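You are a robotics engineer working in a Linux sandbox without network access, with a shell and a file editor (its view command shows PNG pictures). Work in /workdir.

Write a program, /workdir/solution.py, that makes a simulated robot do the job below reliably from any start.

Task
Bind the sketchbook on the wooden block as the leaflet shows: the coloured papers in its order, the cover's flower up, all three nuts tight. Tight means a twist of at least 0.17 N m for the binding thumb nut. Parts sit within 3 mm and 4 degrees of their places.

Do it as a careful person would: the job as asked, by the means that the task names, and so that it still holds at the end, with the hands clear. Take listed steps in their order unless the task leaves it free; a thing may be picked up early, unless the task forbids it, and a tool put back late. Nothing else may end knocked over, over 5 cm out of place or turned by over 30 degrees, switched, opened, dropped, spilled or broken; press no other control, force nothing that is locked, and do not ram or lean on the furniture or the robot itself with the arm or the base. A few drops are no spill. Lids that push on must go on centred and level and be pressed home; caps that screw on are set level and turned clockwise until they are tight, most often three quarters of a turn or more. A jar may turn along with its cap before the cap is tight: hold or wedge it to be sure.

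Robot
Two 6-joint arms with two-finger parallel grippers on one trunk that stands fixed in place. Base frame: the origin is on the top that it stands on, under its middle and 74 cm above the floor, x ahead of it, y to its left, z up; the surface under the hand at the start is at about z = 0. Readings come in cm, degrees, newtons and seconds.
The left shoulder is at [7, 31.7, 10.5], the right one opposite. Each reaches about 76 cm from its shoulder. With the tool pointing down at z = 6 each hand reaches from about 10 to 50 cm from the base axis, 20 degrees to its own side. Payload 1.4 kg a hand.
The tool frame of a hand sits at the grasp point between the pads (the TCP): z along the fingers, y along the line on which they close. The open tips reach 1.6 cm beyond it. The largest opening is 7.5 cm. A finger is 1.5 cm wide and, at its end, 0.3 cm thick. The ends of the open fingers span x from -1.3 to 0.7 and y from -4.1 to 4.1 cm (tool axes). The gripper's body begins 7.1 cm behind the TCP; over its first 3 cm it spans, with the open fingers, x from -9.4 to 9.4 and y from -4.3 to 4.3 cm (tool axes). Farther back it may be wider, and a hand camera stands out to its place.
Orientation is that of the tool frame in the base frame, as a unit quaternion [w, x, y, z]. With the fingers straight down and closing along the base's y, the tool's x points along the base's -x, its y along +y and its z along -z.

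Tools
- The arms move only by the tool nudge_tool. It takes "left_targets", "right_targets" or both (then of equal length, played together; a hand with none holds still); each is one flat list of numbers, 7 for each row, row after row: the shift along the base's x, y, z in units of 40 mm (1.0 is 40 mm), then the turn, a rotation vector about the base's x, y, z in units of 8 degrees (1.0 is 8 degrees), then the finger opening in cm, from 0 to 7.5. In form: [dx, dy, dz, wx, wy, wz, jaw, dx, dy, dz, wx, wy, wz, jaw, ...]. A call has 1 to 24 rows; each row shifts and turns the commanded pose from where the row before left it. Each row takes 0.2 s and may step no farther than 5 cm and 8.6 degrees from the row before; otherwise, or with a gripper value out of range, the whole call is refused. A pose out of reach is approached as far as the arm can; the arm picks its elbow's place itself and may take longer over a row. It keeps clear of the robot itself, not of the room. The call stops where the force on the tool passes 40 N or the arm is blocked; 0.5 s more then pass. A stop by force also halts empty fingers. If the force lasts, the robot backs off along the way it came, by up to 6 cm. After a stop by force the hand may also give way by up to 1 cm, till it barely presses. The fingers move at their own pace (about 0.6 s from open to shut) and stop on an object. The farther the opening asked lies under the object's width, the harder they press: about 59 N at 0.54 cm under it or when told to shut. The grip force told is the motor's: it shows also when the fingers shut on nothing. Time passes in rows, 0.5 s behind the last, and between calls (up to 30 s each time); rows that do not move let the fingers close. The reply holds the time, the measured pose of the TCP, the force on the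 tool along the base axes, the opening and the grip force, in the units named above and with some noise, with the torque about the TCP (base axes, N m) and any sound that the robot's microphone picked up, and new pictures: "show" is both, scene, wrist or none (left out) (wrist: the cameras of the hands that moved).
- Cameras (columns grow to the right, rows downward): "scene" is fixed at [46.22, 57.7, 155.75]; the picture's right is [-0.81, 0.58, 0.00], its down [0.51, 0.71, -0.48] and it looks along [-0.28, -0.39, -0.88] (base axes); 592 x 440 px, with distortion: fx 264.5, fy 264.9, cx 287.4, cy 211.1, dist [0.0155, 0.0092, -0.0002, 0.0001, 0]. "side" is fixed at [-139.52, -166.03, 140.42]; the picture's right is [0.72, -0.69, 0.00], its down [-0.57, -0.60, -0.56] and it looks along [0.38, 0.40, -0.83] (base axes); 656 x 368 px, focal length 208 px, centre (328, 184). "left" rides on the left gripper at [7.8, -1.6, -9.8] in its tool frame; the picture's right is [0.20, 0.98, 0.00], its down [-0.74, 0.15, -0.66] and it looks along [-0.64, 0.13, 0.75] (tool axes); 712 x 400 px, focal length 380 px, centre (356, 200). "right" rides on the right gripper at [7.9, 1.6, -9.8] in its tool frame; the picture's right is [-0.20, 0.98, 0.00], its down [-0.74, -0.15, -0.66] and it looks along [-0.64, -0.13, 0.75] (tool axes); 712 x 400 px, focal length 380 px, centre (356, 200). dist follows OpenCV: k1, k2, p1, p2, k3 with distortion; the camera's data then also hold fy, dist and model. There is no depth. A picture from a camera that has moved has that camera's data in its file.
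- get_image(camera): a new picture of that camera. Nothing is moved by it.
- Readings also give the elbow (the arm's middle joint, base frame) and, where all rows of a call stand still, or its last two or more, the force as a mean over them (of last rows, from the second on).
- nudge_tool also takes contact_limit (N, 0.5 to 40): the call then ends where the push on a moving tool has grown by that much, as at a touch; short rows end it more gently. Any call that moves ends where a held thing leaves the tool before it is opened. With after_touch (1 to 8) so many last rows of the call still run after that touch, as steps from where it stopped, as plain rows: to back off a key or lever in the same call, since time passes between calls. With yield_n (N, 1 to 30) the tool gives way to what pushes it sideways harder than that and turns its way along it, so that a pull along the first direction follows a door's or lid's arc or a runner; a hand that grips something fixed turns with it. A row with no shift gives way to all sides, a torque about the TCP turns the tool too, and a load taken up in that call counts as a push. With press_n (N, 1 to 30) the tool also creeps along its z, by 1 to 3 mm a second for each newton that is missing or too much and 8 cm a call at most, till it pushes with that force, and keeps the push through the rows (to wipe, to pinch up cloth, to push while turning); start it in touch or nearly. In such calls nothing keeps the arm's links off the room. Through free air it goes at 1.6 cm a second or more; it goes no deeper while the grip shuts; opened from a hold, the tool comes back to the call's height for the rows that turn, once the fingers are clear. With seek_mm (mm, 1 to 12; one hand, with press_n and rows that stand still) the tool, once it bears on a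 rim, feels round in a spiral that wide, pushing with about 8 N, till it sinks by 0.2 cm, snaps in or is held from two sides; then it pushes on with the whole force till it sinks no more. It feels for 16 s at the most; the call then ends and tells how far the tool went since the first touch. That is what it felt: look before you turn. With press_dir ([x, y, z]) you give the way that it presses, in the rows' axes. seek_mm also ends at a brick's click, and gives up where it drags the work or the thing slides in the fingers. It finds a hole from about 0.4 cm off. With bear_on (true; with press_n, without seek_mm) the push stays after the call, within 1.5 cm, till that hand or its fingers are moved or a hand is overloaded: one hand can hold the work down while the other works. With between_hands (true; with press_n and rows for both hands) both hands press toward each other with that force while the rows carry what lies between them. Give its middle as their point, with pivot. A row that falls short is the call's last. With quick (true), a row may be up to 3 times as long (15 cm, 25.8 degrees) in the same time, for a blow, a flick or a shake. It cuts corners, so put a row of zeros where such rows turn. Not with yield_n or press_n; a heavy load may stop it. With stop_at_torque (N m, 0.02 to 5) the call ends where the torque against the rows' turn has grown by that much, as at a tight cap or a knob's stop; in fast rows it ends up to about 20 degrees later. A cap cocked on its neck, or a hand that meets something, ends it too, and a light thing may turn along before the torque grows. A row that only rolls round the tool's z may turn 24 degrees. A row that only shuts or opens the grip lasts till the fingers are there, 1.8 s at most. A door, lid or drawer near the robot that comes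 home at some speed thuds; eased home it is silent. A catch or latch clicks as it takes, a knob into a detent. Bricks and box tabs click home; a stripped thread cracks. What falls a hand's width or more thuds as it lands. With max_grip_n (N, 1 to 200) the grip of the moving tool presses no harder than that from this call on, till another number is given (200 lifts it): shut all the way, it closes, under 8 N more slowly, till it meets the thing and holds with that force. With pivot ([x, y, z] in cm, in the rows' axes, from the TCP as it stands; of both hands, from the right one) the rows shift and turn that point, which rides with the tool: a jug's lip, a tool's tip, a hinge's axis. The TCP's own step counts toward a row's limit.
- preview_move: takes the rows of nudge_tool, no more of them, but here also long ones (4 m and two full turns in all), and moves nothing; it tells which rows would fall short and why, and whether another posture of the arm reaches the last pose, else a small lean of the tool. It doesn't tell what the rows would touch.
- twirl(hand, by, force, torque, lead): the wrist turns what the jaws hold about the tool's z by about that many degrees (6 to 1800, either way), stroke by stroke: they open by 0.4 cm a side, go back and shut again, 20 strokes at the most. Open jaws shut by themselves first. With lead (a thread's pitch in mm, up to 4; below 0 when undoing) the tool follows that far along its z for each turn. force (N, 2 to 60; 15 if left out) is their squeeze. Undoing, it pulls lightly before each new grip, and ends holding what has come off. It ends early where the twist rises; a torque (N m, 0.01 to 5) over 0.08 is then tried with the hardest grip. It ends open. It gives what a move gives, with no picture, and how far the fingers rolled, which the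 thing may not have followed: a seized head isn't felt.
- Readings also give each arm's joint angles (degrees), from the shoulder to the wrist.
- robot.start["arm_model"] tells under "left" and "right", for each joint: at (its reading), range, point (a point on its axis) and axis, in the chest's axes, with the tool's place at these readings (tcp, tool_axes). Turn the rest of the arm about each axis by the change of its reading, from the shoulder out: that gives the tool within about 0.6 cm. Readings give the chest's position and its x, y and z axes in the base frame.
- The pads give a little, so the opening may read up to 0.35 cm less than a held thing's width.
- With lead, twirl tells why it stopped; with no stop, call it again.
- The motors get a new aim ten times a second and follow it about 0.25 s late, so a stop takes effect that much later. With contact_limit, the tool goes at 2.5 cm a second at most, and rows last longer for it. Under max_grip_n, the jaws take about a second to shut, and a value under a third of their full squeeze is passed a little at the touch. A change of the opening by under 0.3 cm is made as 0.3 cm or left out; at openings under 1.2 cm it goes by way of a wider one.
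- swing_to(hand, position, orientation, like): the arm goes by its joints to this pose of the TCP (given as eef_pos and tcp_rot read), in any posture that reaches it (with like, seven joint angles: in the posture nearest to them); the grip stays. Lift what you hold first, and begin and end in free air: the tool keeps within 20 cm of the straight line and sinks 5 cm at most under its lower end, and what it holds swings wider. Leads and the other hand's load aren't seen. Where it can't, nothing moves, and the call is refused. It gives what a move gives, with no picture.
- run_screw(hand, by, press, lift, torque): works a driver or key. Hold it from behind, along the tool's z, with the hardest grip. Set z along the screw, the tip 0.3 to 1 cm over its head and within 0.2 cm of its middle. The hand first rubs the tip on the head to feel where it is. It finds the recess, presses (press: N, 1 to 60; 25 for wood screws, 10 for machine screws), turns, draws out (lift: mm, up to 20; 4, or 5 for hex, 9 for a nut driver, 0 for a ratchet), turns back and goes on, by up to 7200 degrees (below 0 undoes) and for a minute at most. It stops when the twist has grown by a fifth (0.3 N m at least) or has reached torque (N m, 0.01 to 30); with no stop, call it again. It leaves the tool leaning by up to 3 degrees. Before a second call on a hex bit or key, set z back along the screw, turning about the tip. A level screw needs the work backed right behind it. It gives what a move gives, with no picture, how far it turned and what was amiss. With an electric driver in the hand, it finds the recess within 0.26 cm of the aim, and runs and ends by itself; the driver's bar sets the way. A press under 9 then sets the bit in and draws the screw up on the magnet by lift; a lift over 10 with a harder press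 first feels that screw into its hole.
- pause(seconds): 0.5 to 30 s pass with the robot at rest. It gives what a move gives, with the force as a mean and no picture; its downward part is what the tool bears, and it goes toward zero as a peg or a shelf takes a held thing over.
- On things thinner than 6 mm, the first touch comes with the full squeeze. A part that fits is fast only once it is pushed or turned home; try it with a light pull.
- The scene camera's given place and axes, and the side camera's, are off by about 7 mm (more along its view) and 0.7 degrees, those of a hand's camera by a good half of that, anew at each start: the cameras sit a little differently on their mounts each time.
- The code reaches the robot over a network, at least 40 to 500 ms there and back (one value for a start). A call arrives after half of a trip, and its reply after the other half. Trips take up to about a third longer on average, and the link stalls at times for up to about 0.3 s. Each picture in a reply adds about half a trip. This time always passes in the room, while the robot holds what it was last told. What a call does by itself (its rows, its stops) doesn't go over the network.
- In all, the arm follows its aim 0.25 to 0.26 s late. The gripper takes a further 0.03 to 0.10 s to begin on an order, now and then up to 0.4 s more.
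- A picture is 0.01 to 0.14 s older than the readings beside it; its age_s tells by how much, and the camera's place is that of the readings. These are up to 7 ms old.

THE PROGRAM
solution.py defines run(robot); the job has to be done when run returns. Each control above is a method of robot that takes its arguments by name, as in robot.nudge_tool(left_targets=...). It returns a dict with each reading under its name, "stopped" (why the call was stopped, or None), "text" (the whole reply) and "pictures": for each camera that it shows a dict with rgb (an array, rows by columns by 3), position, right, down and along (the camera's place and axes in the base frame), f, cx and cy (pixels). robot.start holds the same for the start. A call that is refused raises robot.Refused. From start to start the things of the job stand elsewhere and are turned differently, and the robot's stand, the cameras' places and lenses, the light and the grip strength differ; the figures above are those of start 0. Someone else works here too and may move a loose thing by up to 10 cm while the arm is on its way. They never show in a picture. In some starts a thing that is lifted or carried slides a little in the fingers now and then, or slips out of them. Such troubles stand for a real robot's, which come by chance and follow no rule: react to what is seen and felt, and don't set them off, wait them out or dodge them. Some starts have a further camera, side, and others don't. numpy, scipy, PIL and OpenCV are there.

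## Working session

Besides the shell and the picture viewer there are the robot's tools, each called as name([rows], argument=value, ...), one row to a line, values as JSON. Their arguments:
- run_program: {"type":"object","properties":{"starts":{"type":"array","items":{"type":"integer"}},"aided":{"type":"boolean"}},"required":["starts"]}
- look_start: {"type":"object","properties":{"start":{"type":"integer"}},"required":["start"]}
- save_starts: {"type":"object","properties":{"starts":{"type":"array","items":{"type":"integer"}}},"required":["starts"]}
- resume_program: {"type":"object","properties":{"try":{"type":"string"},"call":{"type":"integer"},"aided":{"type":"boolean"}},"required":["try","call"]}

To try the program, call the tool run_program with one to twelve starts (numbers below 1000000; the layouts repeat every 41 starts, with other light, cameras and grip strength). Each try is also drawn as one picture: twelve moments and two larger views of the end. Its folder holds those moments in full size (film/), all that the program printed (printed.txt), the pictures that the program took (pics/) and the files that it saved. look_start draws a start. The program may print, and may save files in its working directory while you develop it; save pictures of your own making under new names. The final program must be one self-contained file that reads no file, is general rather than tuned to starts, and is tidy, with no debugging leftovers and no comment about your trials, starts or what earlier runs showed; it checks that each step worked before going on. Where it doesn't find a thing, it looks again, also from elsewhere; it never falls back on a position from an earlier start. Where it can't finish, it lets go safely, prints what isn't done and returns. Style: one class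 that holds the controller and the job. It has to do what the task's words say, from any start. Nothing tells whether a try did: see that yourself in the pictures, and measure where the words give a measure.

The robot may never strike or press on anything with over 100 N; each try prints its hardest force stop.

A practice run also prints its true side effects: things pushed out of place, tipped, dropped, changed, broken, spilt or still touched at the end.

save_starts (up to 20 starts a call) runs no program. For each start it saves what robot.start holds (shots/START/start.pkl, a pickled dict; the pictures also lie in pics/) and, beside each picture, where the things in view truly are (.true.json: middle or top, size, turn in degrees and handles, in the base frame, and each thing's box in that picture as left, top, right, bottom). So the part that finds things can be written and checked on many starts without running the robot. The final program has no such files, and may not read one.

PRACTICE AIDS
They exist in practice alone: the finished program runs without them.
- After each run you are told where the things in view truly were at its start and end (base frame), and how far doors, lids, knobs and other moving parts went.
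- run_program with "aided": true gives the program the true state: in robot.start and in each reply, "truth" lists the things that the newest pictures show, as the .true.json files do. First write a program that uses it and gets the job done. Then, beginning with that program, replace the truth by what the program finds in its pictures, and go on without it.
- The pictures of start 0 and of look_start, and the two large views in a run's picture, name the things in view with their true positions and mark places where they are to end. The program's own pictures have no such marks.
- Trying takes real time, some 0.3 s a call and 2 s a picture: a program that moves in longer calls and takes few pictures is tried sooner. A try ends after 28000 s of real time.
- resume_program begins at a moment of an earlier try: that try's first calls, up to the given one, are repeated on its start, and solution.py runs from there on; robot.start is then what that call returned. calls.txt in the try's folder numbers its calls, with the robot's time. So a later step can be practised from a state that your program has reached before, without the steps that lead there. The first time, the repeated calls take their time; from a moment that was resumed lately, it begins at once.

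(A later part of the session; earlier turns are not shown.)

```bash
cd /workdir; sed -n 1,400p src/e_job.py
```

```text
    # What the hands hold.

    def hold_at(self, hand, goal):
        """The TCP's pose that puts what the hand holds at the goal."""
        return goal @ inverse(self.held[hand][1])

    def note_held(self, hand, pose):
        self.held[hand] = (self.held[hand][0], inverse(self.tool(hand)) @ pose)

    def take(self, hand, name):
        self.held[hand] = (name, inverse(self.tool(hand)) @ self.pose_of(name))
        self.held_width[hand] = self.state[hand + "_width"]
        self.poses.pop(name, None)

    def let_go(self, hand, opening, lands=None):
        name = self.held[hand][0]
        self.poses[name] = self.pose_of(name) if lands is None else lands
        del self.held[hand]
        self.jaws(hand, opening)

    def lose(self, hand):
        name = self.held[hand][0]
        self.last_seen[name] = self.pose_of(name)
        del self.held[hand]
        return self.Failed("the %s slipped out of the %s hand" % (name, hand))

    def forget(self, name):
        self.last_seen[name] = self.poses.pop(name)

    # Getting to know the table.

    def survey_left(self):
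        """Finds the board and the loose parts, and calibrates the left arm on the board."""
        with suppress(self.Short):
            self.lift(LEFT, 4, pace=1.5)
        views = []
        for posture in SURVEY[LEFT]:
            self.swing(LEFT, posture)
            views.append(self.look(LEFT))
        if len(self.sightings[LEFT]) < 4:
            raise self.Failed("the left camera did not find the board")
        self.detect(["bar"], views)
        self.detect(NUTS, views)
        self.park(LEFT)
        self.prior[RIGHT][:2] = carry(motion(self.model[LEFT][:6]), np.subtract(FOOT[RIGHT], FOOT[LEFT]))[:2]
        self.prior[RIGHT][5] = self.model[LEFT][5]
        self.doubt[RIGHT][:2] = 2.5
        self.model[RIGHT] = self.prior[RIGHT].copy()
        self.covariance[RIGHT] = np.diag(self.doubt[RIGHT] ** 2)

    def survey_right(self):
        """Calibrates the right arm on the board."""
        with suppress(self.Short):
            self.step(RIGHT, np.array([-2.0, 0, 3.0, 0, 0, 0]))
        for posture in SURVEY[RIGHT]:
            self.swing(RIGHT, posture)
            self.look(RIGHT)
        self.park(RIGHT)
        if len(self.sightings[RIGHT]) < 3:
            raise self.Failed("the right camera did not find the board")

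    def candidates(self, name, shape, views, ways, spots):
        """The resting poses that best match the edges in the views, well apart from each other."""
        scene, found = self.scene([name]), []
        spots = spots[distances(scene[1:], spots + [0, 0, 1]) > 0.5]
        visible = [in_sight(view, spots + [0, 0, 1]) for view in views]
        for view, seen in zip(views, visible):
            seen[seen] = ~hidden(scene[1:], view.camera[:3, 3], spots[seen] + [0, 0, 1])
        for way in ways:
            points, directions = outline(shape, carry(inverse(way), [0.0, 0, 40]), 1.5)
            poses = np.tile(way, (len(spots), 1, 1))
            poses[:, :3, 3] += spots
            total = np.zeros(len(spots))
            for view, seen in zip(views, visible):
                score = edge_score(view, poses[seen], points, directions, 4 if name in NUTS else 8)
                total[seen] += np.maximum(score / len(points) - 0.15, 0)
            found += [(total[k], poses[k]) for k in np.argsort(-total)[:300] if total[k] > 0]
        return apart([pose for _, pose in sorted(found, key=lambda option: -option[0])], 8)

    def detect(self, names, views):
        """Searches the views for parts of one kind and notes where they are."""
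        name, views, fits = names[0], [view for view in views if view.located], []
        if name in NUTS:
            shape, doubt, search, share, points = NUT_FROM_AFAR, spread((0.2, 0.2, 0.1), (8, 8, 0.01)), {}, 0.85, 20
        else:
            shape, doubt, search = self.shapes[name], spread(0.5, (5, 5, 3)), {"tries": 1000, "step": 0.5}
            share, points = 0.75, 60
        fresh = [unexplained(view, self.scene()) for view in views]
        for ways, spots in resting_ways(name):
            for pose in self.candidates(name, shape, fresh, ways, spots):
                near = [view for view in views if in_sight(view, pose[None, :3, 3])[0]]
                fit = near and self.sight(near, name, doubt, shape, pose, **search)
                if fit and fit.share > share and fit.matched > points * min(len(views), 3):
                    fits.append(fit)
            if fits and name not in NUTS:
                break
        for fit in sorted(fits, key=lambda fit: -fit.share):
            missing = [name for name in names if name not in self.poses]
            known = [self.poses[name][:3, 3] for name in NUTS if name in self.poses]
            if missing and (name not in NUTS or all(norm(fit.pose[:3, 3] - other) > 1.5 for other in known)):
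                level = name in NUTS and fit.pose[2, 2] > np.cos(12 * DEG)
                self.poses[missing[0]] = shift(*fit.pose[:3, 3]) if level else fit.pose

    def detect_sheet(self, name, views):
        """Searches the views for a sheet that has left its slot and may lean on other things in any way."""
        views, scene = [view for view in views if view.located], self.scene()
        poses = search_anywhere([unexplained(view, scene) for view in views], sheet_shape(0),
                                fallen_sheets(self.last_seen[name][:3, 3], self.random))
        fits = [self.sight(views, name, spread(0.8, 6), expected=pose, tries=2000, step=0.5) for pose in poses]
        fits.append(self.sight(views, name, spread((0.5, 2, 0.1), (0.3, 1.5, 3)), expected=slot_pose(*SLOTS[name]),
                               tries=2000, step=0.5))
        fits = [fit for fit in fits if fit.share > 0.8 and fit.matched > 100
                and (distances(scene, carry(fit.pose, sheet_points(1))) < 0).mean() < 0.25]
        if fits:
            self.poses[name] = max(fits, key=lambda fit: fit.share * fit.matched).pose
            self.tumbled.add(name)

    def outlooks(self, place):
        """Postures from which the left camera sees a place from a few sides."""
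        tilts, spins = self.random.uniform(-DEG, DEG, (2, 800, 1)) * [[[0, 0, 0, 32, 0, 0]], [[0, 0, 0, 0, 0, 180]]]
        cameras = (shift(*place) @ motion(self.random.permutation(spins)) @ motion(tilts) @ motion(spins)
                   @ DOWN @ shift(0, 0, -36) @ turn(x=-13))
        joints, chosen = self.solve(LEFT, cameras @ inverse(MOUNT[LEFT])), []
        for k in np.flatnonzero(supple(joints) & (joint_room(joints) > 10)):
            if (len(chosen) < 3 and all(norm(cameras[k, :3, 3] - cameras[other, :3, 3]) > 12 for other in chosen)
                    and self.clearance(LEFT, joints[k:k + 1]) > 4):
                chosen.append(k)
        return list(joints[chosen])

    def find(self, name):
        """Looks for a part from several sides of where it was last, and then all round."""
        def remoteness(posture):
            local = carry(inverse(self.true_camera(LEFT, self.model[LEFT], np.array(posture, float))), place)
            return norm(local[:2] * [1, 1.8]) / max(local[2], 1)

        views, detect = [], partial(self.detect_sheet, name) if name in ORDER else partial(self.detect, [name])
        place = np.r_[self.last_seen[name][:2, 3] if name in self.last_seen else self.random.uniform((-22, -20), (0, 40)), 3]
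        self.jaws(LEFT, WIDEST)
        self.park(RIGHT)
        self.trim[LEFT] = np.eye(4)
        for posture in self.outlooks(place) + sorted(SURVEY[LEFT], key=remoteness):
            if self.clearance(LEFT, np.array([posture], float)) > 1:
                with suppress(self.Failed):
                    self.swing(LEFT, posture)
                views.append(self.look(LEFT))
                if len(views) in ((4, 6, 9) if name in ORDER else (2, 3, 5, 9)):
                    detect(views)
                if name in self.poses:
                    return
        detect(views)
        if name not in self.poses:
            raise self.Failed("the %s was not found" % name)

    # Picking things up from above with the left hand.

    def roomiest(self, options, opening, goals=lambda choice: [], without=(), extra=(), shut=None, wanted=0.55):
        """Of (cost, TCP pose, choice) options, the choice that the left hand can come down on with most room."""
        best, chosen, things = -99, None, self.scene(without) + list(extra)
        within_reach = joint_room(self.solve(LEFT, np.reshape([tool for _, tool, _ in options], (-1, 4, 4)))) > 2
        for cost, tool, choice in sorted(compress(options, within_reach), key=lambda option: option[0]):
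            if -cost < best:
                break
            tools = [tool, shift(0, 0, 0.5) @ tool, tool @ shift(0, 0, -2.5), tool @ shift(0, 0, -APPROACH),
                     shift(0, 0, 4) @ tool]
            joints = self.solve(LEFT, tools + goals(choice))
            room = joint_room(joints).min()
            if room > 2:
                free = self.clearance(LEFT, joints[:5], opening, without=without, extra=extra)
                if shut and free.min() > -0.2:
                    free = np.append(free, self.clearance(LEFT, joints[5:6], shut, without=without) - 0.1)
                between = carry(tool, [(0, -1, 0.8), (0, 1, 0.8), (1, 0, 0.8)])
                blind = np.mean([hidden(things, (pose @ MOUNT[LEFT])[:3, 3], between) for pose in tools[2:4]])
                score = (min(room - 8, 0) / 4 + min(room - 40, 0) / 100 + 4 * min(free[1:].min() - wanted, 0)
                         - 4 * blind - cost)
                if free.min() > -0.08 and score > best:
                    best, chosen = score, choice
        return chosen

    def vary(self, name):
        """A random cost that grows with the misses, so that another grasp is tried."""
        return self.random.uniform(0, self.misses[name])

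    def choose_grasp(self, name, grasps, goals=(), without=(), extra=()):
        """The part's pose, turned in its symmetry, and a grasp that can both fetch it and put it at the goals."""
        poses = [self.poses[name] @ turn(z=yaw) for yaw in LOOSE[name].turns]
        options = [(cost + self.vary(name), pose @ grasp, (pose, grasp)) for cost, grasp in grasps for pose in poses]
        options = [option for option in options if abs(option[1][2, 1]) < 0.3 or name not in NUTS]
        return self.roomiest(options, LOOSE[name].opening, lambda choice: [goal @ choice[1] for goal in goals],
                             without=(name, *without), extra=extra, wanted=0.55 + self.misses[name] / 4)

    def still_there(self, name):
        """Looks at a part that is about to be grasped, unless something hides it."""
        view = self.look(LEFT)
        if len(seen_edges(view, self.shapes[name], self.poses[name], self.scene([name]), 0.2)[0]) < 30:
            return True
        doubt = spread((0.3, 0.3, 0.1), (0.3, 0.3, 0.01) if name in NUTS else (1, 1, 2))
        fit = self.sight([view], name, doubt, tries=1500, step=0.2)
        if fit.share < 0.6 or fit.matched < 15:
            return False
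        self.poses[name] = fit.pose
        return True

    def grasp(self, name, grasp):
        """Takes a part where it lies; looks twice on the way, as it may have been moved."""
        part = LOOSE[name]
        self.misses[name] += 1
        self.jaws(LEFT, part.opening)
        self.travel(LEFT, self.poses[name] @ grasp @ shift(0, 0, -APPROACH))
        for back in (2.2, 0):
            if not self.still_there(name):
                break
            self.line(LEFT, self.poses[name] @ grasp @ shift(0, 0, -back), pace=0.8, within=0.07 + back / 20)
        else:
            if part.width - 0.45 < self.jaws(LEFT, 0, max_grip_n=part.force) < part.width + 0.3:
                self.misses[name] = 0
                self.take(LEFT, name)
                self.lift(LEFT, 4)
                return True
            self.jaws(LEFT, part.opening)
        self.forget(name)
        self.back_off(LEFT, 3)
        return False

    def fetch(self, name, goals=()):
        """Takes a part so that it can be put at the goals; one that lies awkwardly is first moved."""
        for _ in range(6):
            if LEFT in self.held:
                return
            if name not in self.poses:
                self.find(name)
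            choice = self.choose_grasp(name, LOOSE[name].fitting, goals)
            if choice and choice[0][2, 2] > 0.96:
                self.poses[name] = choice[0]
                self.grasp(name, choice[1])
            else:
                self.set_aside(name)
        if LEFT not in self.held:
            raise self.Failed("the %s could not be picked up" % name)

    def set_aside(self, name):
        """Moves a part to a free place on the board, where it stands upright."""
        choice = self.choose_grasp(name, LOOSE[name].moving)
        if choice is None:
            self.forget(name)
            raise self.Failed("there is no way to grasp the " + name)
        self.poses[name] = choice[0]
        if self.grasp(name, choice[1]):
            self.put_down()

    def put_down(self):
        name, in_hand = self.held[LEFT]
        part, things, options = LOOSE[name], self.scene([name, "board"]) + board_shape()[1:], []
        room = distances(things, np.array([(x, y, 2) for x, y in SPARE_PLACES]))
        for k in np.argsort(-room)[:4]:
            for lean in part.leans:
                height = part.under * np.cos(lean * DEG) + part.half * abs(np.sin(lean * DEG)) + BOARD_TOP + 0.1
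                for yaw in range(-180, 180, 20):
                    level = shift(*SPARE_PLACES[k], 0) @ turn(z=yaw)
                    goal = shift(0, 0, height) @ level @ turn(y=lean)
                    tool = goal @ inverse(in_hand)
                    cost = abs(lean) / 10 + 5 * (1 + tool[2, 2]) + max(10 - room[k], 0) / 2
                    options.append((cost, tool, (goal, shift(0, 0, BOARD_TOP + part.under) @ level)))
        choice = self.roomiest(options, part.opening, without=[name])
        if choice is None:
            raise self.Failed("there is no free place for the " + name)
        self.travel(LEFT, self.hold_at(LEFT, shift(0, 0, 3) @ choice[0]), pace=2.5)
        self.note_held(LEFT, self.watch_held(0.2, 3))
        self.line(LEFT, self.hold_at(LEFT, shift(0, 0, 0.5) @ choice[0]), pace=0.6)
        self.lift(LEFT, -0.55, pace=0.2)
        self.let_go(LEFT, part.opening, choice[1])
        self.back_off(LEFT, 4)
        fit = self.sight([self.look(LEFT)], name, spread((0.6, 0.6, 0.05), (1, 1, 0.01 if name in NUTS else 4)), tries=3000)
        self.poses[name] = fit.pose
        if fit.share < 0.6:
            self.forget(name)

    def align(self, hand, goal, watch, within, lever=PITCH, rounds=6):
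        """Brings what the hand holds to the goal; watch gives the pose at which it is seen."""
        for attempt in range(rounds + 1):
            pose = watch()
            self.note_held(hand, pose)
            rest = gap(pose, goal)
            off = np.abs(rest[:2]).max() + lever * abs(rest[5])
            if off < within and abs(rest[2]) < 0.15 or attempt == rounds or norm(rest[:2]) > 3:
                break
            way = self.way_to(hand, self.hold_at(hand, goal))
            self.step(hand, way * (1 if norm(rest[:3]) > 0.3 else 0.7), pace=0.6)
        if off > 0.6:
            raise self.Failed("the %s could not be lined up" % self.held[hand][0])

    def slip_in(self, hand, goal, watch, points, below):
        """Lowers a part until these points of it are below a height; where it stays on a rim, it feels round."""
        self.line(hand, self.hold_at(hand, goal), pace=0.2, corrections=0)
        for radius in (0.2, 0.35, 0):
            pose = watch()
            self.note_held(hand, pose)
            if carry(pose, points)[:, 2].max() < below:
                return
            if radius:
                angles = np.linspace(0, 2 * np.pi, 11)
                circle = np.vstack([(0, 0), radius * np.c_[np.cos(angles), np.sin(angles)], (0, 0)])
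                self.step(hand, gap(pose, goal) * [1, 1, 0, 0, 0, 1])
                self.play(hand, [np.r_[change, 0, 0, 0, 0] for change in np.diff(circle, axis=0)])
        raise self.Failed("the %s did not slip into its place" % self.held[hand][0])

    def sight_widely(self, view, name, doubt, wide, least, shape=None, step=0.2):
        """A part's pose; it is sought more widely where it is not plainly seen at the expected place."""
        fit = self.sight([view], name, doubt, shape, tries=2000, step=step)
        if fit.share < 0.7:
            pinched = [inverse(in_hand)[:3, 3] for held, in_hand in self.held.values() if held == name]
            wider = self.sight([view], name, wide, shape, tries=10000, step=step, pivot=sum(pinched, np.zeros(3)))
            fit = wider if wider.share > fit.share + 0.12 else fit
        if fit.share < least:
            raise self.Failed("the %s is not seen where it should be" % name)
        return fit.pose

    def watch_held(self, along, about_):
        """Where the left camera sees the part in the left hand; it may have slid in the fingers."""
        name = self.held[LEFT][0]
        turns = np.array([1, 1, 0.01 if name in NUTS else 1])
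        return self.sight_widely(self.look(LEFT), name, spread(along, about_ * turns), spread(0.4, 8 * turns), 0.45)

    def watch_posts(self):
        """Looks down on the block and notes where the posts' tips are."""
        self.travel(LEFT, WATCH @ inverse(MOUNT[LEFT]), pace=2.5 if LEFT in self.held else 3.5)
        if LEFT not in self.held:
            self.jaws(LEFT, WIDEST)
        view = self.look(LEFT)
        self.poses["bar"] = SEAT
        self.poses["bar"] = self.sight_widely(view, "bar", spread((0.12, 0.12, 0.01), (0.01, 0.01, 0.5)),
                                              spread((0.6, 0.15, 0.01), (0.01, 0.01, 1)), 0.4, TIPS, 0.06)
        return view

    # The post bar.

    def seat_bar(self):
        self.fetch("bar", [SEAT, shift(0, 0, 3) @ SEAT])
        self.travel(LEFT, self.hold_at(LEFT, shift(0, 0, 3) @ SEAT), pace=2.5)
        self.align(LEFT, shift(0, 0, 1.5) @ SEAT, partial(self.watch_held, 0.3, 2), 0.15)
        closely = partial(self.watch_held, 0.1, 0.5)
        self.align(LEFT, shift(0, 0, 0.65) @ SEAT, closely, 0.06)
        self.slip_in(LEFT, shift(0, 0, -0.25) @ SEAT, closely, [(0, -PITCH, 0), (0, PITCH, 0)], SEAT[2, 3] + 0.22)
        self.let_go(LEFT, LOOSE["bar"].opening, SEAT)
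        self.back_off(LEFT, 4)
        fit = self.sight([self.look(LEFT)], "bar", spread(0.2, 2), tries=1500)
        self.poses["bar"] = fit.pose
        rest = gap(SEAT, fit.pose)
        if fit.share < 0.55:
            self.forget("bar")
        if fit.share < 0.55 or norm(rest[:2]) > 0.3 or rest[2] > 0.2 or norm(rest[3:]) > 3 * DEG:
            raise self.Failed("the bar does not sit in its groove")

    def clear_nuts(self):
        """Moves the nuts that the finished stack would put out of reach."""
        for name in NUTS:
            if (name in self.poses and self.choose_grasp(name, LOOSE[name].moving)
                    and not self.choose_grasp(name, LOOSE[name].fitting, without=ORDER, extra=FINISHED)):
                self.set_aside(name)
                if name not in self.poses:
                    self.find(name)
                    raise self.Failed("the %s was not where it had been" % name)

    # The covers and papers.

    def draw_sheet(self, name):
        """The left hand takes a sheet: by its inner top corner in the rack, or where it can if it has fallen."""
        if name not in self.poses:
            self.find(name)
        opening = self.pinch_fallen(name) if name in self.tumbled else self.pinch_racked(name)
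        if thickness(name) / 3 < self.jaws(LEFT, 0, max_grip_n=200) < 1:
            self.take(LEFT, name)
            way = self.way_up(self.pose_of(name))
            if self.through(LEFT, way, pace=1.2, contact_limit=9 + 3 * self.misses[name]):
                return
            self.line(LEFT, way[0], corrections=0, contact_limit=9)
            self.let_go(LEFT, opening)
        self.jaws(LEFT, opening)
        raise self.give_up(name)

    def give_up(self, name):
        self.back_off(LEFT, APPROACH)
        self.forget(name)
        self.misses[name] += 1
        return self.Failed("the left hand did not get the " + name)

    def resight(self, name, doubt, least):
        fit = self.sight([self.look(LEFT)], name, doubt)
        if fit.share < least:
            self.forget(name)
            raise self.Failed("the %s is not where it was" % name)
        self.poses[name] = fit.pose
        return fit.pose

    def pinch_racked(self, name):
        """Brings the open fingers round the corner of a sheet in its slot; gives their opening."""
        self.jaws(LEFT, SHEET_OPENING)
        self.travel(LEFT, self.poses[name] @ SHEET_GRASP[LEFT] @ shift(0, 0, -APPROACH))
        pose = self.resight(name, spread((0.02, 0.05, 0.15), (0.3, 1.5, 0.1)), 0.6)
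        self.line(LEFT, pose @ SHEET_GRASP[LEFT], pace=1)
```

```bash
cd /workdir; sed -n 400,770p src/e_job.py
```

```text
        self.line(LEFT, pose @ SHEET_GRASP[LEFT], pace=1)
        return SHEET_OPENING

    def pinch_fallen(self, name):
        """Brings the open fingers round the edge of a fallen sheet, scooping it up if need be; gives their opening."""
        choice = self.choose_pinch(name)
        if choice is None:
            self.drag_sheet(name)
            self.find(name)
            choice = self.choose_pinch(name)
        if choice is None:
            self.forget(name)
            raise self.Failed("there is no way to grasp the " + name)
        opening, grasp, entry, rise = choice
        self.jaws(LEFT, opening)
        self.travel(LEFT, self.poses[name] @ entry @ shift(0, 0, -APPROACH))
        for back in (3.3, 0):
            pose = self.resight(name, spread(0.15, 0.7), 0.65)
            if not self.line(LEFT, pose @ entry @ shift(0, 0, -back), pace=1, within=0.08, contact_limit=10):
                raise self.give_up(name)
        if not np.allclose(entry, grasp):
            self.poses[name] = pose @ rise
            if not self.line(LEFT, pose @ rise @ grasp, pace=0.4, corrections=0, contact_limit=12):
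                raise self.give_up(name)
        return opening

    def drag_sheet(self, name):
        """Slides a sheet that lies flat on the board until it overhangs the board's near edge."""
        x, y, z = self.poses[name][:3, 3]
        way = np.array([-19.6 - x, np.clip(y, 20, 28) - y, 0, 0, 0, 0])
        tools = [shift(x, y, z + thickness(name) / 2) @ pinch(0, lean, yaw) for lean in (0, 15) for yaw in range(0, 360, 20)]
        tool = self.roomiest([(5 * tool[2, 2], tool, tool) for tool in tools], 2, lambda tool: [motion(way) @ tool], [name])
        if tool is not None and BOARD_TOP < z < 2.2 and x < -6 and y > -15:
            self.jaws(LEFT, 2)
            self.travel(LEFT, shift(0, 0, 3) @ tool)
            self.line(LEFT, shift(0, 0, 0.4) @ tool, pace=0.6)
            self.play(LEFT, [np.zeros(6)] * 6, press_n=4, press_dir=[0, 0, -1])
            self.step(LEFT, way, pace=0.6, press_n=4, press_dir=[0, 0, -1])
            self.lift(LEFT, 4)
            self.poses[name] = motion(way) @ self.poses[name]
        self.forget(name)

    def choose_pinch(self, name):
        """For a fallen sheet: a jaw opening, a grasp, the way into it and how the sheet rises meanwhile."""
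        pose, thick = self.poses[name], thickness(name)
        for opening, pitches in ((2.2, (0,)), (1.4, (0,)), (SHEET_OPENING, (12, 21, 28, 35))):
            options, balls = [], hand_balls(LEFT, opening)
            for (cost, grasp, depth), pitch in product(EDGE_PINCHES, pitches):
                if pitch or depth > -0.5:
                    entry, rise = scoop(pose, grasp, depth, pitch, (opening - thick) / 2 - 0.25)
                    if (distances(self.shapes[name], carry(entry, balls[:, :3])) - balls[:, 3]).min() > 0:
                        options.append((cost + pitch / 20 + self.vary(name), pose @ entry, (opening, grasp, entry, rise)))
            choice = self.roomiest(options, opening, lambda choice: [pose @ choice[3] @ choice[1]], [name], shut=thick)
            if choice:
                return choice
        return None

    def way_up(self, sheet):
        """The left TCP's poses that lift a sheet above the rack, leaning it no more than the arm needs."""
        way, leans = [self.tool(LEFT)], np.arange(41)
        for up in range(2, 17, 2):
            tools = shift(0, 0, up) @ about(np.r_[sheet[:2, 3], BOARD_TOP], leans[:, None] * [0, 0, 0, 0, -DEG, 0]) @ way[0]
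            room = joint_room(self.solve(LEFT, tools))
            best = np.argmin(leans + 3 * np.maximum(13 - room, 0) + 99 * (leans > 3 * up - 4))
            if room[best] > 1:
                way.append(tools[best])
                leans = leans[best:]
        return way

    def meeting(self, name, giver, hold, grasp, places=MEETINGS):
        """A place at which the other hand can see a held sheet and take it by the grasp, and its pose for seeing it."""
        taker = OTHER[giver]
        ours, theirs = hand_balls(giver, SHEET_OPENING), hand_balls(taker, SHEET_OPENING)
        if (cdist(carry(hold, ours[:, :3]), carry(grasp, theirs[:, :3])) - ours[:, 3:] - theirs[:, 3]).min() < 0.8:
            return None
        giving = self.solve(giver, places[:, None] @ np.array([hold, off_sheet(hold)]))
        within_reach = joint_room(giving).min(1) > 8
        places, giving = places[within_reach], giving[within_reach]
        for side in (1, -1) if len(places) else ():
            view = grasp @ shift(1.1, 10 * side, -1.5) @ turn(y=23)
            taking = self.solve(taker, places[:, None] @ np.array([grasp, grasp @ shift(0, 0, -5), view]))
            joints = np.concatenate([giving, taking], 1)
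            room = np.where(supple(joints), joint_room(joints), 0).min(1)
            for k in np.argsort(-room)[:min(20, (room > 8).sum())]:
                sheet = placed(places[k], self.shapes[name])
                if (self.clearance(taker, taking[k], SHEET_OPENING, None, [name], sheet, giving[k, 0]).min() > 0.8
                        and self.clearance(giver, giving[k], SHEET_OPENING, None, [name], (), taking[k, 0]).min() > 0.8
                        and self.clearance(giver, giving[k, :1], 0, (name, inverse(hold)), facing=PARKED[taker]) > 2):
                    return places[k], grasp, view
        return None

    def plan_pass(self, name, giver):
        """The other hand takes its usual grasp if it can, and else one from which the giver can take its own."""
        taker, hold = OTHER[giver], inverse(self.held[giver][1])
        plan = (self.meeting(name, giver, hold, SHEET_GRASP[taker], HANDOVER[None])
                or self.meeting(name, giver, hold, SHEET_GRASP[taker]))
        if plan:
            return plan
        for grasp in self.random.permutation([grasp for cost, grasp, _ in EDGE_PINCHES if cost < 0.35])[:120]:
            option = self.meeting(name, giver, hold, grasp)
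            if option and self.meeting(name, taker, grasp, SHEET_GRASP[giver]):
                return option
            plan = plan or option
        if not plan:
            raise self.Failed("the hands cannot meet at the " + name)
        return plan

    def pass_sheet(self, name):
        """The free hand looks at the sheet in the other hand and takes it over."""
        (giver, (_, in_hand)), = self.held.items()
        taker = OTHER[giver]
        if name != "front cover" and inverse(in_hand)[1, 3] * SHEET_GRASP[giver][1, 3] < 0:
            self.held[giver] = (name, in_hand @ turn(x=180))
        self.jaws(taker, SHEET_OPENING)
        self.park(taker)
        place, grasp, view = self.plan_pass(name, giver)
        self.travel(giver, self.hold_at(giver, place), pace=2.5)
        self.travel(taker, self.pose_of(name) @ view, within=1)
        view = self.look(taker)
        pose = self.sight_widely(view, name, spread(0.6, 3), spread(1, (4, 4, 20)), 0.5, step=0.25)
        self.note_held(giver, right_way_round(view, name, pose) if name in self.tumbled else pose)
        self.tumbled.discard(name)
        if norm(gap(place, self.pose_of(name)) / spread(3, 15)) > 1:
            return
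        self.travel(taker, pose @ grasp @ shift(0, 0, -5))
        self.line(taker, pose @ grasp, pace=1, within=0.2)
        if self.jaws(taker, 0, max_grip_n=200) < thickness(name) / 3:
            self.jaws(taker, SHEET_OPENING)
            self.back_off(taker, 5)
            raise self.Failed("the %s hand missed the %s" % (taker, name))
        self.take(taker, name)
        hold = inverse(self.held.pop(giver)[1])
        self.jaws(giver, SHEET_OPENING)
        self.step(giver, gap(pose @ hold, pose @ off_sheet(hold)))

    def fetch_sheet(self, name):
        """Gets a sheet into the right hand, by the edge that will overhang the block."""
        if RIGHT in self.held:
            self.travel(RIGHT, self.hold_at(RIGHT, HANDOVER), pace=2.5)
        elif LEFT not in self.held:
            self.draw_sheet(name)
        for _ in range(8):
            if RIGHT in self.held and norm(gap(np.eye(4), self.held[RIGHT][1] @ SHEET_GRASP[RIGHT]) / spread(2, 15)) < 1:
                return
            self.pass_sheet(name)
        raise self.Failed("the %s did not get into the right hand" % name)

    def watch_sheet(self, name, along, about_):
        shape = self.shapes[name] + holes(SHEET_HOLES, thickness(name))
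        return self.sight_widely(self.snap(LEFT), name, spread(along, about_), spread(1, 6), 0.45, shape, 0.25)

    def thread_sheet(self, name, stack):
        """The right hand slips the sheet over the posts while the left camera watches from above."""
        self.watch_posts()
        bar, thick = self.poses["bar"], thickness(name)
        tips = carry(bar, [0, 0, POST_TOP])[2]
        drop = np.clip(tips - 1 - thick - stack, 0.2, 1.2)
        tilt = np.arcsin((1.55 - drop) / (SHEET_WIDTH / 2 + SHEET_HOLES)) / DEG
        closely = partial(self.watch_sheet, name, 0.15, 0.7)

        def over(posts, height, lean=tilt):
            return shift(0, 0, height + thick / 2 - posts[2, 3]) @ posts @ turn(y=lean) @ shift(-SHEET_HOLES, 0, 0)

        self.travel(RIGHT, self.hold_at(RIGHT, over(bar, tips + 3)), pace=2.5)
        self.align(RIGHT, over(bar, tips + 1.2), partial(self.watch_sheet, name, 0.6, 3), 0.3)
        self.align(RIGHT, over(bar, tips + 0.35), closely, 0.07)
        self.slip_in(RIGHT, over(bar, tips - 0.8), closely, [(SHEET_HOLES, 0, -thick / 2)], tips - 0.25)
        for height in np.linspace(tips - 0.8, stack + drop, int((tips - 0.8 - stack - drop) / 1.2) + 2)[1:]:
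            self.line(RIGHT, self.hold_at(RIGHT, over(SEAT, height)), pace=0.3, corrections=0)
            self.note_held(RIGHT, closely())
        self.threaded.append(name)
        self.let_go(RIGHT, thick + 0.7, over(SEAT, stack, 0))

    def leave_sheet(self):
        """Draws the right hand out from under the sheet, turning it away from the left arm's foot."""
        tool = self.tool(RIGHT)
        ends = [shift(-2.8, -3.1, 0) @ about(carry(tool, [0, 0, FINGERTIP]), [0, 0, 0, 0, 0, yaw * DEG]) @ tool
                for yaw in range(0, 33, 8)]
        free = self.clearance(RIGHT, self.solve(RIGHT, ends), without=ORDER + ("stack",))
        end = ends[np.argmax(np.minimum(free, 1))]
        self.through(RIGHT, [tool, end, shift(0, -0.5, 4) @ end], pace=0.6)

    def lay_sheet(self, name):
        stack = BLOCK_TOP + sum(thickness(below) for below in ORDER[:ORDER.index(name)])
        if name not in self.threaded:
            self.fetch_sheet(name)
            self.thread_sheet(name, stack)
            self.leave_sheet()
        self.park(RIGHT)
        pose, top = self.watch_sheet(name, (0.15, 0.15, 0.2), (0.5, 1.5, 0.5)), stack + thickness(name)
        if carry(pose, [SHEET_HOLES, 0, thickness(name) / 2])[2] > top + 0.5:
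            self.poses[name] = pose
            self.tamp(top)
            raise self.Failed("the %s had not slid down" % name)
        del self.poses[name]
        self.poses["stack"] = shift(pose[0, 3], pose[1, 3], (BLOCK_TOP + top) / 2) @ turn(z=heading(pose))
        self.shapes["stack"] = sheet_shape(top - BLOCK_TOP)

    def tamp(self, top):
        """Pushes whatever hangs on the posts down with the shut left fingers."""
        self.jaws(LEFT, 0.3)
        for y in (-PITCH / 2, PITCH / 2):
            above = shift(GROOVE_X, y, STACK_TOP + 2.5) @ pinch(0, 10, 0)
            self.travel(LEFT, above)
            self.lift(LEFT, top - STACK_TOP - 2.7, pace=0.3, contact_limit=10)
            self.line(LEFT, above)
        self.watch_posts()

    # The spine strip.

    def lay_strip(self):
        if "strip" not in self.threaded:
            self.thread_strip()
        fit = self.sight([self.watch_posts()], "strip", spread((0.1, 0.1, 0.15), 0.5))
        if fit.share < 0.6:
            self.threaded.remove("strip")
            self.forget("strip")
            raise self.Failed("the strip does not lie on the cover")
        self.poses["strip"] = fit.pose

    def thread_strip(self):
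        if LEFT not in self.held:
            self.watch_posts()
        bar = self.poses["bar"]
        tips = carry(bar, [0, 0, POST_TOP])[2]

        def over(height):
            return shift(0, 0, height + STRIP_THICK / 2 - bar[2, 3]) @ bar @ turn(y=-4)

        closely = partial(self.watch_held, 0.1, 0.5)
        self.fetch("strip", [over(STACK_TOP), over(tips + 2)])
        self.travel(LEFT, self.hold_at(LEFT, over(tips + 2)), pace=2.5)
        self.align(LEFT, over(tips + 1), partial(self.watch_held, 0.3, 2), 0.2)
        self.align(LEFT, over(tips + 0.3), closely, 0.07)
        self.slip_in(LEFT, over(STACK_TOP + 0.2), closely, [(0, 0, -STRIP_THICK / 2)], tips - 0.25)
        self.threaded.append("strip")
        self.let_go(LEFT, 3.2, over(STACK_TOP) @ turn(y=4))
        self.back_off(LEFT, 3)

    # The nuts.

    def start_nut(self, name, post):
        """Sets a nut on a post's tip and gives it a first turn."""
        on_tip = shift(GROOVE_X, post, BLOCK_TOP + POST_TOP + NUT_HEIGHT / 2) @ turn(z=NUT_START)
        self.fetch(name, [on_tip @ shift(0, 0, 2), on_tip @ turn(z=STROKE_END - NUT_START)])
        self.watch_posts()
        tip = carry(self.poses["bar"], [0, post, POST_TOP])
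        on_tip[:3, 3] = tip + [0, 0, NUT_HEIGHT / 2]
        self.travel(LEFT, self.hold_at(LEFT, shift(0, 0, 2) @ on_tip), pace=2.5)
        self.align(LEFT, shift(0, 0, 1) @ on_tip, partial(self.watch_held, 0.15, 1), 0.2, 0)
        closely = partial(self.watch_held, 0.08, 0.3)
        self.align(LEFT, shift(0, 0, 0.4) @ on_tip, closely, 0.06, 0)
        self.slip_in(LEFT, shift(0, 0, -0.5) @ on_tip, closely, [(0, 0, -NUT_HEIGHT / 2)], tip[2] - 0.12)
        tool, self.poses[name] = self.tool(LEFT), shift(0, 0, -0.35) @ on_tip
        del self.held[LEFT]
        self.through(LEFT, [about(tip, [0, 0, 0, 0, 0, yaw * DEG]) @ tool
                            for yaw in np.linspace(0, STROKE_END - NUT_START, 14)], press_n=2, press_dir=[0, 0, -1])
        self.jaws(LEFT, NUT_OPENING)
        fit = self.sight([self.look(LEFT)], name, spread(0.15, (2, 2, 0.01)), tries=1500, step=0.12)
        self.poses[name] = fit.pose
        rest = gap(on_tip, fit.pose)
        if fit.share < 0.55 or norm(rest[:2]) > 0.3 or rest[2] > -0.05 or norm(rest[3:5]) > 8 * DEG:
            if fit.share < 0.55:
                self.forget(name)
            raise self.Failed("the %s did not take to its post" % name)

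    def on_nut(self, name, yaw):
        """The TCP's pose for turning a nut that sits on its post."""
        return shift(*self.poses[name][:2, 3], STACK_TOP + STRIP_THICK + NUT_HEIGHT / 2 + 0.05) @ turn(z=yaw) @ NUT_GRASP

    def turn_nut(self, name, start, end, **options):
        """Swings the hand about the nut's axis from one heading to another."""
        yaws = np.linspace(start, end, int(abs(end - start) / 8) + 2)
        return self.through(LEFT, [self.on_nut(name, yaw) for yaw in yaws], **options)

    def hand_yaw(self):
        return heading(self.tool(LEFT) @ inverse(NUT_GRASP))

    def regrip(self, name, force):
        self.jaws(LEFT, NUT_OPENING)
        if norm(gap(self.tool(LEFT), self.on_nut(name, 0))[:3]) > 2:
            self.travel(LEFT, self.on_nut(name, 0) @ shift(0, 0, -2.5))
            self.line(LEFT, self.on_nut(name, 0), pace=0.6, corrections=0)
        self.turn_nut(name, self.hand_yaw(), STROKE_START)
        self.line(LEFT, self.on_nut(name, STROKE_START), within=0.1, corrections=1)
        if self.jaws(LEFT, 0, max_grip_n=force) < 1.9:
            raise self.Failed("the fingers missed the " + name)

    def release_nut(self):
        self.jaws(LEFT, NUT_OPENING)
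        self.back_off(LEFT, 3)

    def run_down(self, name):
        """Turns a nut stroke by stroke until it begins to press the stack."""
        for _ in range(18):
            self.regrip(name, LOOSE[name].force)
            if not self.turn_nut(name, STROKE_START, STROKE_END, stop_at_torque=0.12):
                return self.release_nut()
        raise self.Failed("the %s does not run down" % name)

    def tighten(self, name):
        """Turns a nut on in small steps until it is hard on its seat, well beyond the twist that is asked for."""
        for twist in (0.55, 0.55, 0.55, 0.55, 0.45, 0.35):
            self.regrip(name, 50)
            for yaw in range(STROKE_START, STROKE_END, -7):
                self.turn_nut(name, yaw, yaw - 7)
                if self.state["left_ft_torque"][2] > twist:
                    return self.release_nut()
        raise self.Failed("the %s does not come tight" % name)

    # The whole job.

    def steps(self):
        steps = [("survey", self.survey_left), ("survey", self.survey_right), ("post bar", self.seat_bar),
                 ("clearing the nuts", self.clear_nuts)]
        steps += [(name, partial(self.lay_sheet, name)) for name in ORDER] + [("spine strip", self.lay_strip)]
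        for name, post in zip(NUTS, POSTS):
            steps += [(name, partial(self.start_nut, name, post)), ("running down " + name, partial(self.run_down, name))]
        return steps + [("tightening " + name, partial(self.tighten, name)) for name in NUTS]

    def recover(self):
        """Opens empty fingers and raises a hand that is close to something."""
        for hand in FOOT:
            if hand not in self.held and self.opening[hand] < 0.5:
                self.jaws(hand, self.state[hand + "_width"] + 1)
            if self.clearance(hand, self.joints(hand)[None], load=self.held.get(hand))[0] < 1:
                with suppress(self.Short):
                    self.lift(hand, 3.5)

    def attempt(self, step):
        for tries_left in range(5, -1, -1):
            try:
                return step()
            except self.Failed as trouble:
                print("Trouble: %s." % trouble)
                self.recover()
                if not tries_left:
                    raise

    def withdraw(self):
        """Lowers whatever is still held on to what lies below, and takes the hands away."""
        for hand in (RIGHT, LEFT):
            with suppress(self.Failed, self.robot.Refused):
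                if hand in self.held:
                    for _ in range(4):
                        self.lift(hand, -max(self.clearance(hand, self.joints(hand)[None], load=self.held[hand])[0], 0))
                    self.let_go(hand, self.state[hand + "_width"] + 1)
                    self.back_off(hand, 4)
                self.park(hand)

    def work(self):
        steps = self.steps()
        try:
            while steps:
                self.attempt(steps[0][1])
                del steps[0]
        except (self.Failed, self.robot.Refused) as trouble:
            print("Stopped, as %s. Not done: %s." % (trouble, ", ".join(title for title, _ in steps)))
        self.withdraw()


def run(robot):
    Binder(robot).work()
```

```bash
cd /workdir; cat src/a_geometry.py; cat p4.py; cat p6.py; cat full_stub.py
```

```text
"""Binds the sketchbook: post bar, covers and papers, spine strip, three thumb nuts.

Lengths are in cm and angles in degrees unless they belong to a rotation vector.
The work frame lies on the table under the middle of the block, x away from the robot.
"""
from collections import Counter
from contextlib import suppress
from functools import partial
from itertools import compress, product
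from types import SimpleNamespace

import cv2
import numpy as np
from scipy.optimize import least_squares
from scipy.spatial.distance import cdist
from scipy.spatial.transform import Rotation

LEFT, RIGHT = "left", "right"
OTHER = {LEFT: RIGHT, RIGHT: LEFT}
DEG = np.pi / 180


# Rigid motions, as 4 x 4 matrices or stacks of them.

def motion(x):
    """The pose of a translation and a rotation vector."""
    x = np.asarray(x, float)
    pose = np.zeros(x.shape[:-1] + (4, 4))
    turn = Rotation.from_rotvec(x[..., 3:].reshape(-1, 3)).as_matrix()
    pose[..., :3, :3] = turn.reshape(x.shape[:-1] + (3, 3))
    pose[..., :3, 3] = x[..., :3]
    pose[..., 3, 3] = 1
    return pose


def gap(start, end):
    """Translation and rotation vector that lead from one pose to another, in the outer axes."""
    turn = end[..., :3, :3] @ np.swapaxes(start[..., :3, :3], -1, -2)
    vector = Rotation.from_matrix(turn.reshape(-1, 3, 3)).as_rotvec().reshape(turn.shape[:-1])
    return np.concatenate([end[..., :3, 3] - start[..., :3, 3], vector], -1)


def shift(x, y, z):
    return motion([x, y, z, 0, 0, 0])


def turn(x=0, y=0, z=0):
    return motion([0, 0, 0, x * DEG, y * DEG, z * DEG])


def axes(x, y, z, origin=(0, 0, 0)):
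    pose = shift(*origin)
    pose[:3, :3] = Rotation.from_matrix(np.array([x, y, z], float).T).as_matrix()
    return pose


def carry(pose, points):
    return np.asarray(points) @ np.swapaxes(pose[..., :3, :3], -1, -2) + (
        pose[..., None, :3, 3] if pose.ndim > 2 else pose[:3, 3])


def any_turns(count, random):
    return motion(np.c_[np.zeros((count, 3)), Rotation.from_quat(random.normal(size=(count, 4))).as_rotvec()])


def spread(along, about):
    """Six standard deviations of a pose from those of its place (cm) and its turn (degrees)."""
    return np.r_[np.ones(3) * along, np.ones(3) * about * DEG]


def heading(pose):
    return np.arctan2(pose[1, 0] - pose[0, 1], pose[0, 0] + pose[1, 1]) / DEG


inverse = np.linalg.inv
norm = np.linalg.norm
DOWN = turn(y=180)


# The arms. Joints: yaw, shoulder, elbow, wrist pitch, wrist swing, roll.

FOOT = {LEFT: (6.02, 30, 10.5), RIGHT: (6.02, -30, 10.5)}
JOINT_PLACES = np.array([[0, 0, 0], [2, 0, 0], [0, 0, 26.4], [-6, 0, 24.5], [0, 0, 7.4], [0, 0, 0]])
JOINT_AXES = np.array([[0, 0, 1], [0, 1, 0], [0, 1, 0], [0, 1, 0], [-1, 0, 0], [0, 0, 1]])
FLANGE = shift(4.41, 0, 16.63)
LOWEST = np.array([-140, -88, 2, -88, -88, -118])
HIGHEST = np.array([140, 118, 175, 88, 88, 118])
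LINK_MASSES = np.array([0, 1.5, 1.0, 0.47, 0.4, 0.7])
LINK_CENTRES = np.array([[0, 0, 0], [0, 0, 13.2], [-3, 0, 12.2], [0, 0, 3.7], [0, 0, 1], [1.5, 0, 7]])
MOUNT = {LEFT: motion(np.r_[7.87, -1.64, -9.79, np.array([-34.36, -28.0, 74.74]) * DEG]),
         RIGHT: motion(np.r_[7.84, 1.64, -9.81, np.array([-29.46, -36.25, 96.8]) * DEG])}


def link_frames(joints):
    """The frames of the six links and of the TCP, from the arm's foot."""
    turns = np.asarray(joints, float)[..., None] * DEG * JOINT_AXES
    steps = motion(np.concatenate([np.broadcast_to(JOINT_PLACES, turns.shape), turns], -1))
    frames = [steps[..., 0, :, :]]
    for k in range(1, 6):
        frames.append(frames[-1] @ steps[..., k, :, :])
    return np.stack(frames + [frames[-1] @ FLANGE], -3)


def gravity_torques(joints):
    frames = link_frames(joints)[..., :6, :, :]
    origins = frames[..., :3, 3]
    centres = origins + (frames[..., :3, :3] @ LINK_CENTRES[..., None])[..., 0]
    beyond = np.triu(np.ones((6, 6))) * LINK_MASSES
    levers = beyond @ centres - beyond.sum(1)[:, None] * origins
    hinges = (frames[..., :3, :3] @ JOINT_AXES[..., None])[..., 0]
    return (np.cross(levers, [0, 0, -0.0981]) * hinges).sum(-1)


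def joints_for(pose):
    """The joint angles for TCP poses given from the arm's foot; NaN beyond its reach."""
    x, y, z = np.moveaxis((pose @ inverse(FLANGE))[..., :3, 3], -1, 0)
    yaw = np.arctan2(y, x)
    in_plane = np.moveaxis(motion(yaw[..., None] * [0, 0, 0, 0, 0, -1]) @ pose, (-2, -1), (0, 1))
    swing = np.arcsin(np.clip(in_plane[1, 2], -1, 1))
    pitch = (np.arctan2(in_plane[0, 2], in_plane[2, 2]) + 30 * DEG) % (2 * np.pi) - 30 * DEG
    roll = np.arctan2(in_plane[1, 0], in_plane[1, 1])
    out = np.hypot(x, y) - JOINT_PLACES[1, 0] - JOINT_PLACES[4, 2] * np.sin(pitch)
    up = z - JOINT_PLACES[4, 2] * np.cos(pitch)
    upper, fore = norm(JOINT_PLACES[2]), norm(JOINT_PLACES[3])
    cosine = (out ** 2 + up ** 2 - upper ** 2 - fore ** 2) / (2 * upper * fore)
    bend = np.arccos(np.where(np.abs(cosine) < 1, cosine, np.nan))
    shoulder = np.arctan2(out, up) - np.arctan2(fore * np.sin(bend), upper + fore * cosine)
    elbow = bend + np.arctan2(-JOINT_PLACES[3, 0], JOINT_PLACES[3, 2])
    return np.stack([yaw, shoulder, elbow, pitch - shoulder - elbow, swing, roll], -1) / DEG


def joint_room(joints):
    """Degrees left to the nearest joint limit."""
    return np.nan_to_num(np.minimum(joints - LOWEST, HIGHEST - joints), nan=-99).min(-1)


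from devrun import *
import glob,types,re
def load(run,k):
    fs=sorted(glob.glob('runs/%s/state_*.pkl'%run),key=lambda f:int(re.findall(r'\d+',f)[-1]))
    s=Binder.__new__(Binder); s.__dict__.update(pickle.load(open(fs[k],'rb'))); return s
def setq(s,h,q):
    T=link_frames(np.array(q,float))[6]; x,y,z,w=Rotation.from_matrix(T[:3,:3]).as_quat(); s.state=dict(s.state); s.state[h+'_eef_pos']=T[:3,3]+FOOT[h]; s.state[h+'_tcp_rot']=[w,x,y,z]
if __name__=='__main__':
  for r in (94,95,96,99,100,105):
    s=load('022_start%d'%r,4); s.poses.setdefault('white paper',0); setq(s,LEFT,s.solve(LEFT,WATCH@inverse(MOUNT[LEFT]))); L=s.joints(LEFT); out=[]
    s.opening[RIGHT]=.5; s.poses.pop('white paper'); s.held[RIGHT]=('white paper',inverse(SHEET_GRASP[RIGHT]))
    for z in (13.6,11,8,6.9):
        T=shift(2.7,0,z)@turn(y=2)@shift(-4.8,0,0)@SHEET_GRASP[RIGHT]; q=s.solve(RIGHT,T)[None]
        out.append('%.1f/%.1f'%(s.room_among([],RIGHT,q,.5,None,L,True)[0],s.room_among([],RIGHT,q,.5,None,L,False)[0]))
    for z in (7,10):
      tool=shift(2.7,0,z)@turn(y=2)@shift(-4.8,0,0)@SHEET_GRASP[RIGHT]
      ends=[shift(-2.8,-3.1,0)@about(carry(tool,[0,0,FINGERTIP]),[0,0,0,0,0,yaw*DEG])@tool for yaw in (0,8,16,24)]
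      q=s.solve(RIGHT,ends+[shift(0,-.5,4)@e for e in ends]); out.append(str(s.room_among([],RIGHT,q,1.2,None,L,True).round(1)))
    setq(s,RIGHT,s.solve(RIGHT,s.hold_at(RIGHT,HANDOVER))); g=s.solve(RIGHT,s.hold_at(RIGHT,shift(2.7,0,13.8)@turn(y=2)@shift(-4.8,0,0))); n=[]
    for k in range(6):
        try: n.append(len(s.route(RIGHT,g,2.0))-2)
        except s.Failed: n.append('X')
    print(r,L.round(),out,n,s.clearance(RIGHT,np.array([s.joints(RIGHT),g]),load=s.held[RIGHT]).round(1))
from p4 import *
for r in (107,112,106,108,109,110,111,113):
    s=load('025_start%d'%r,4); out=[]
    for n in SLOTS:
        P=slot_pose(*SLOTS[n])@SHEET_GRASP[LEFT]
        q=s.solve(LEFT,[P,P@shift(0,0,-5),shift(0,0,5)@P,shift(0,0,12)@P]); out.append(str(joint_room(q).round().astype(int)))
    print(r,s.model[LEFT][6:12].round(1),' '.join(out))
s=load('025_start111',-1); F=np.array(PARKED[RIGHT],float)
def why(s,h,q,op,F):
    c,r=s.balls(h,q[None],op,None,True); c=c[0]; n=len(FOOT_BALLS+UPPER_BALLS)
    d=np.c_[cdist(c,c[:n])-r[:n],distances(placed(shift(*FOOT[h]),ARM_BASE),c)]-r[:,None]; d[:len(ARM_BALLS)]=99
    o=[]
    for j in np.argsort(d.min(0))[:3]: i=d[:,j].argmin(); o.append((d[i,j].round(2),hand_balls(h,op)[i-len(ARM_BALLS)].round(1),j))
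    return o
for q in ([40,-35,140,73,-4,52],[39,-38,140,73,4,-33]):
    T=link_frames(np.array(q,float))[6]
    for b in (0,1,3.3,5.5): print(q,b,why(s,LEFT,joints_for(T@shift(0,0,b)),4,F))
import sys; sys.path.insert(0,'/workdir')
from devrun import *
def run(robot):
    s=Dev(Proxy(robot))
    try: s.work()
    except Exception: traceback.print_exc(limit=-3,file=sys.stdout)
```

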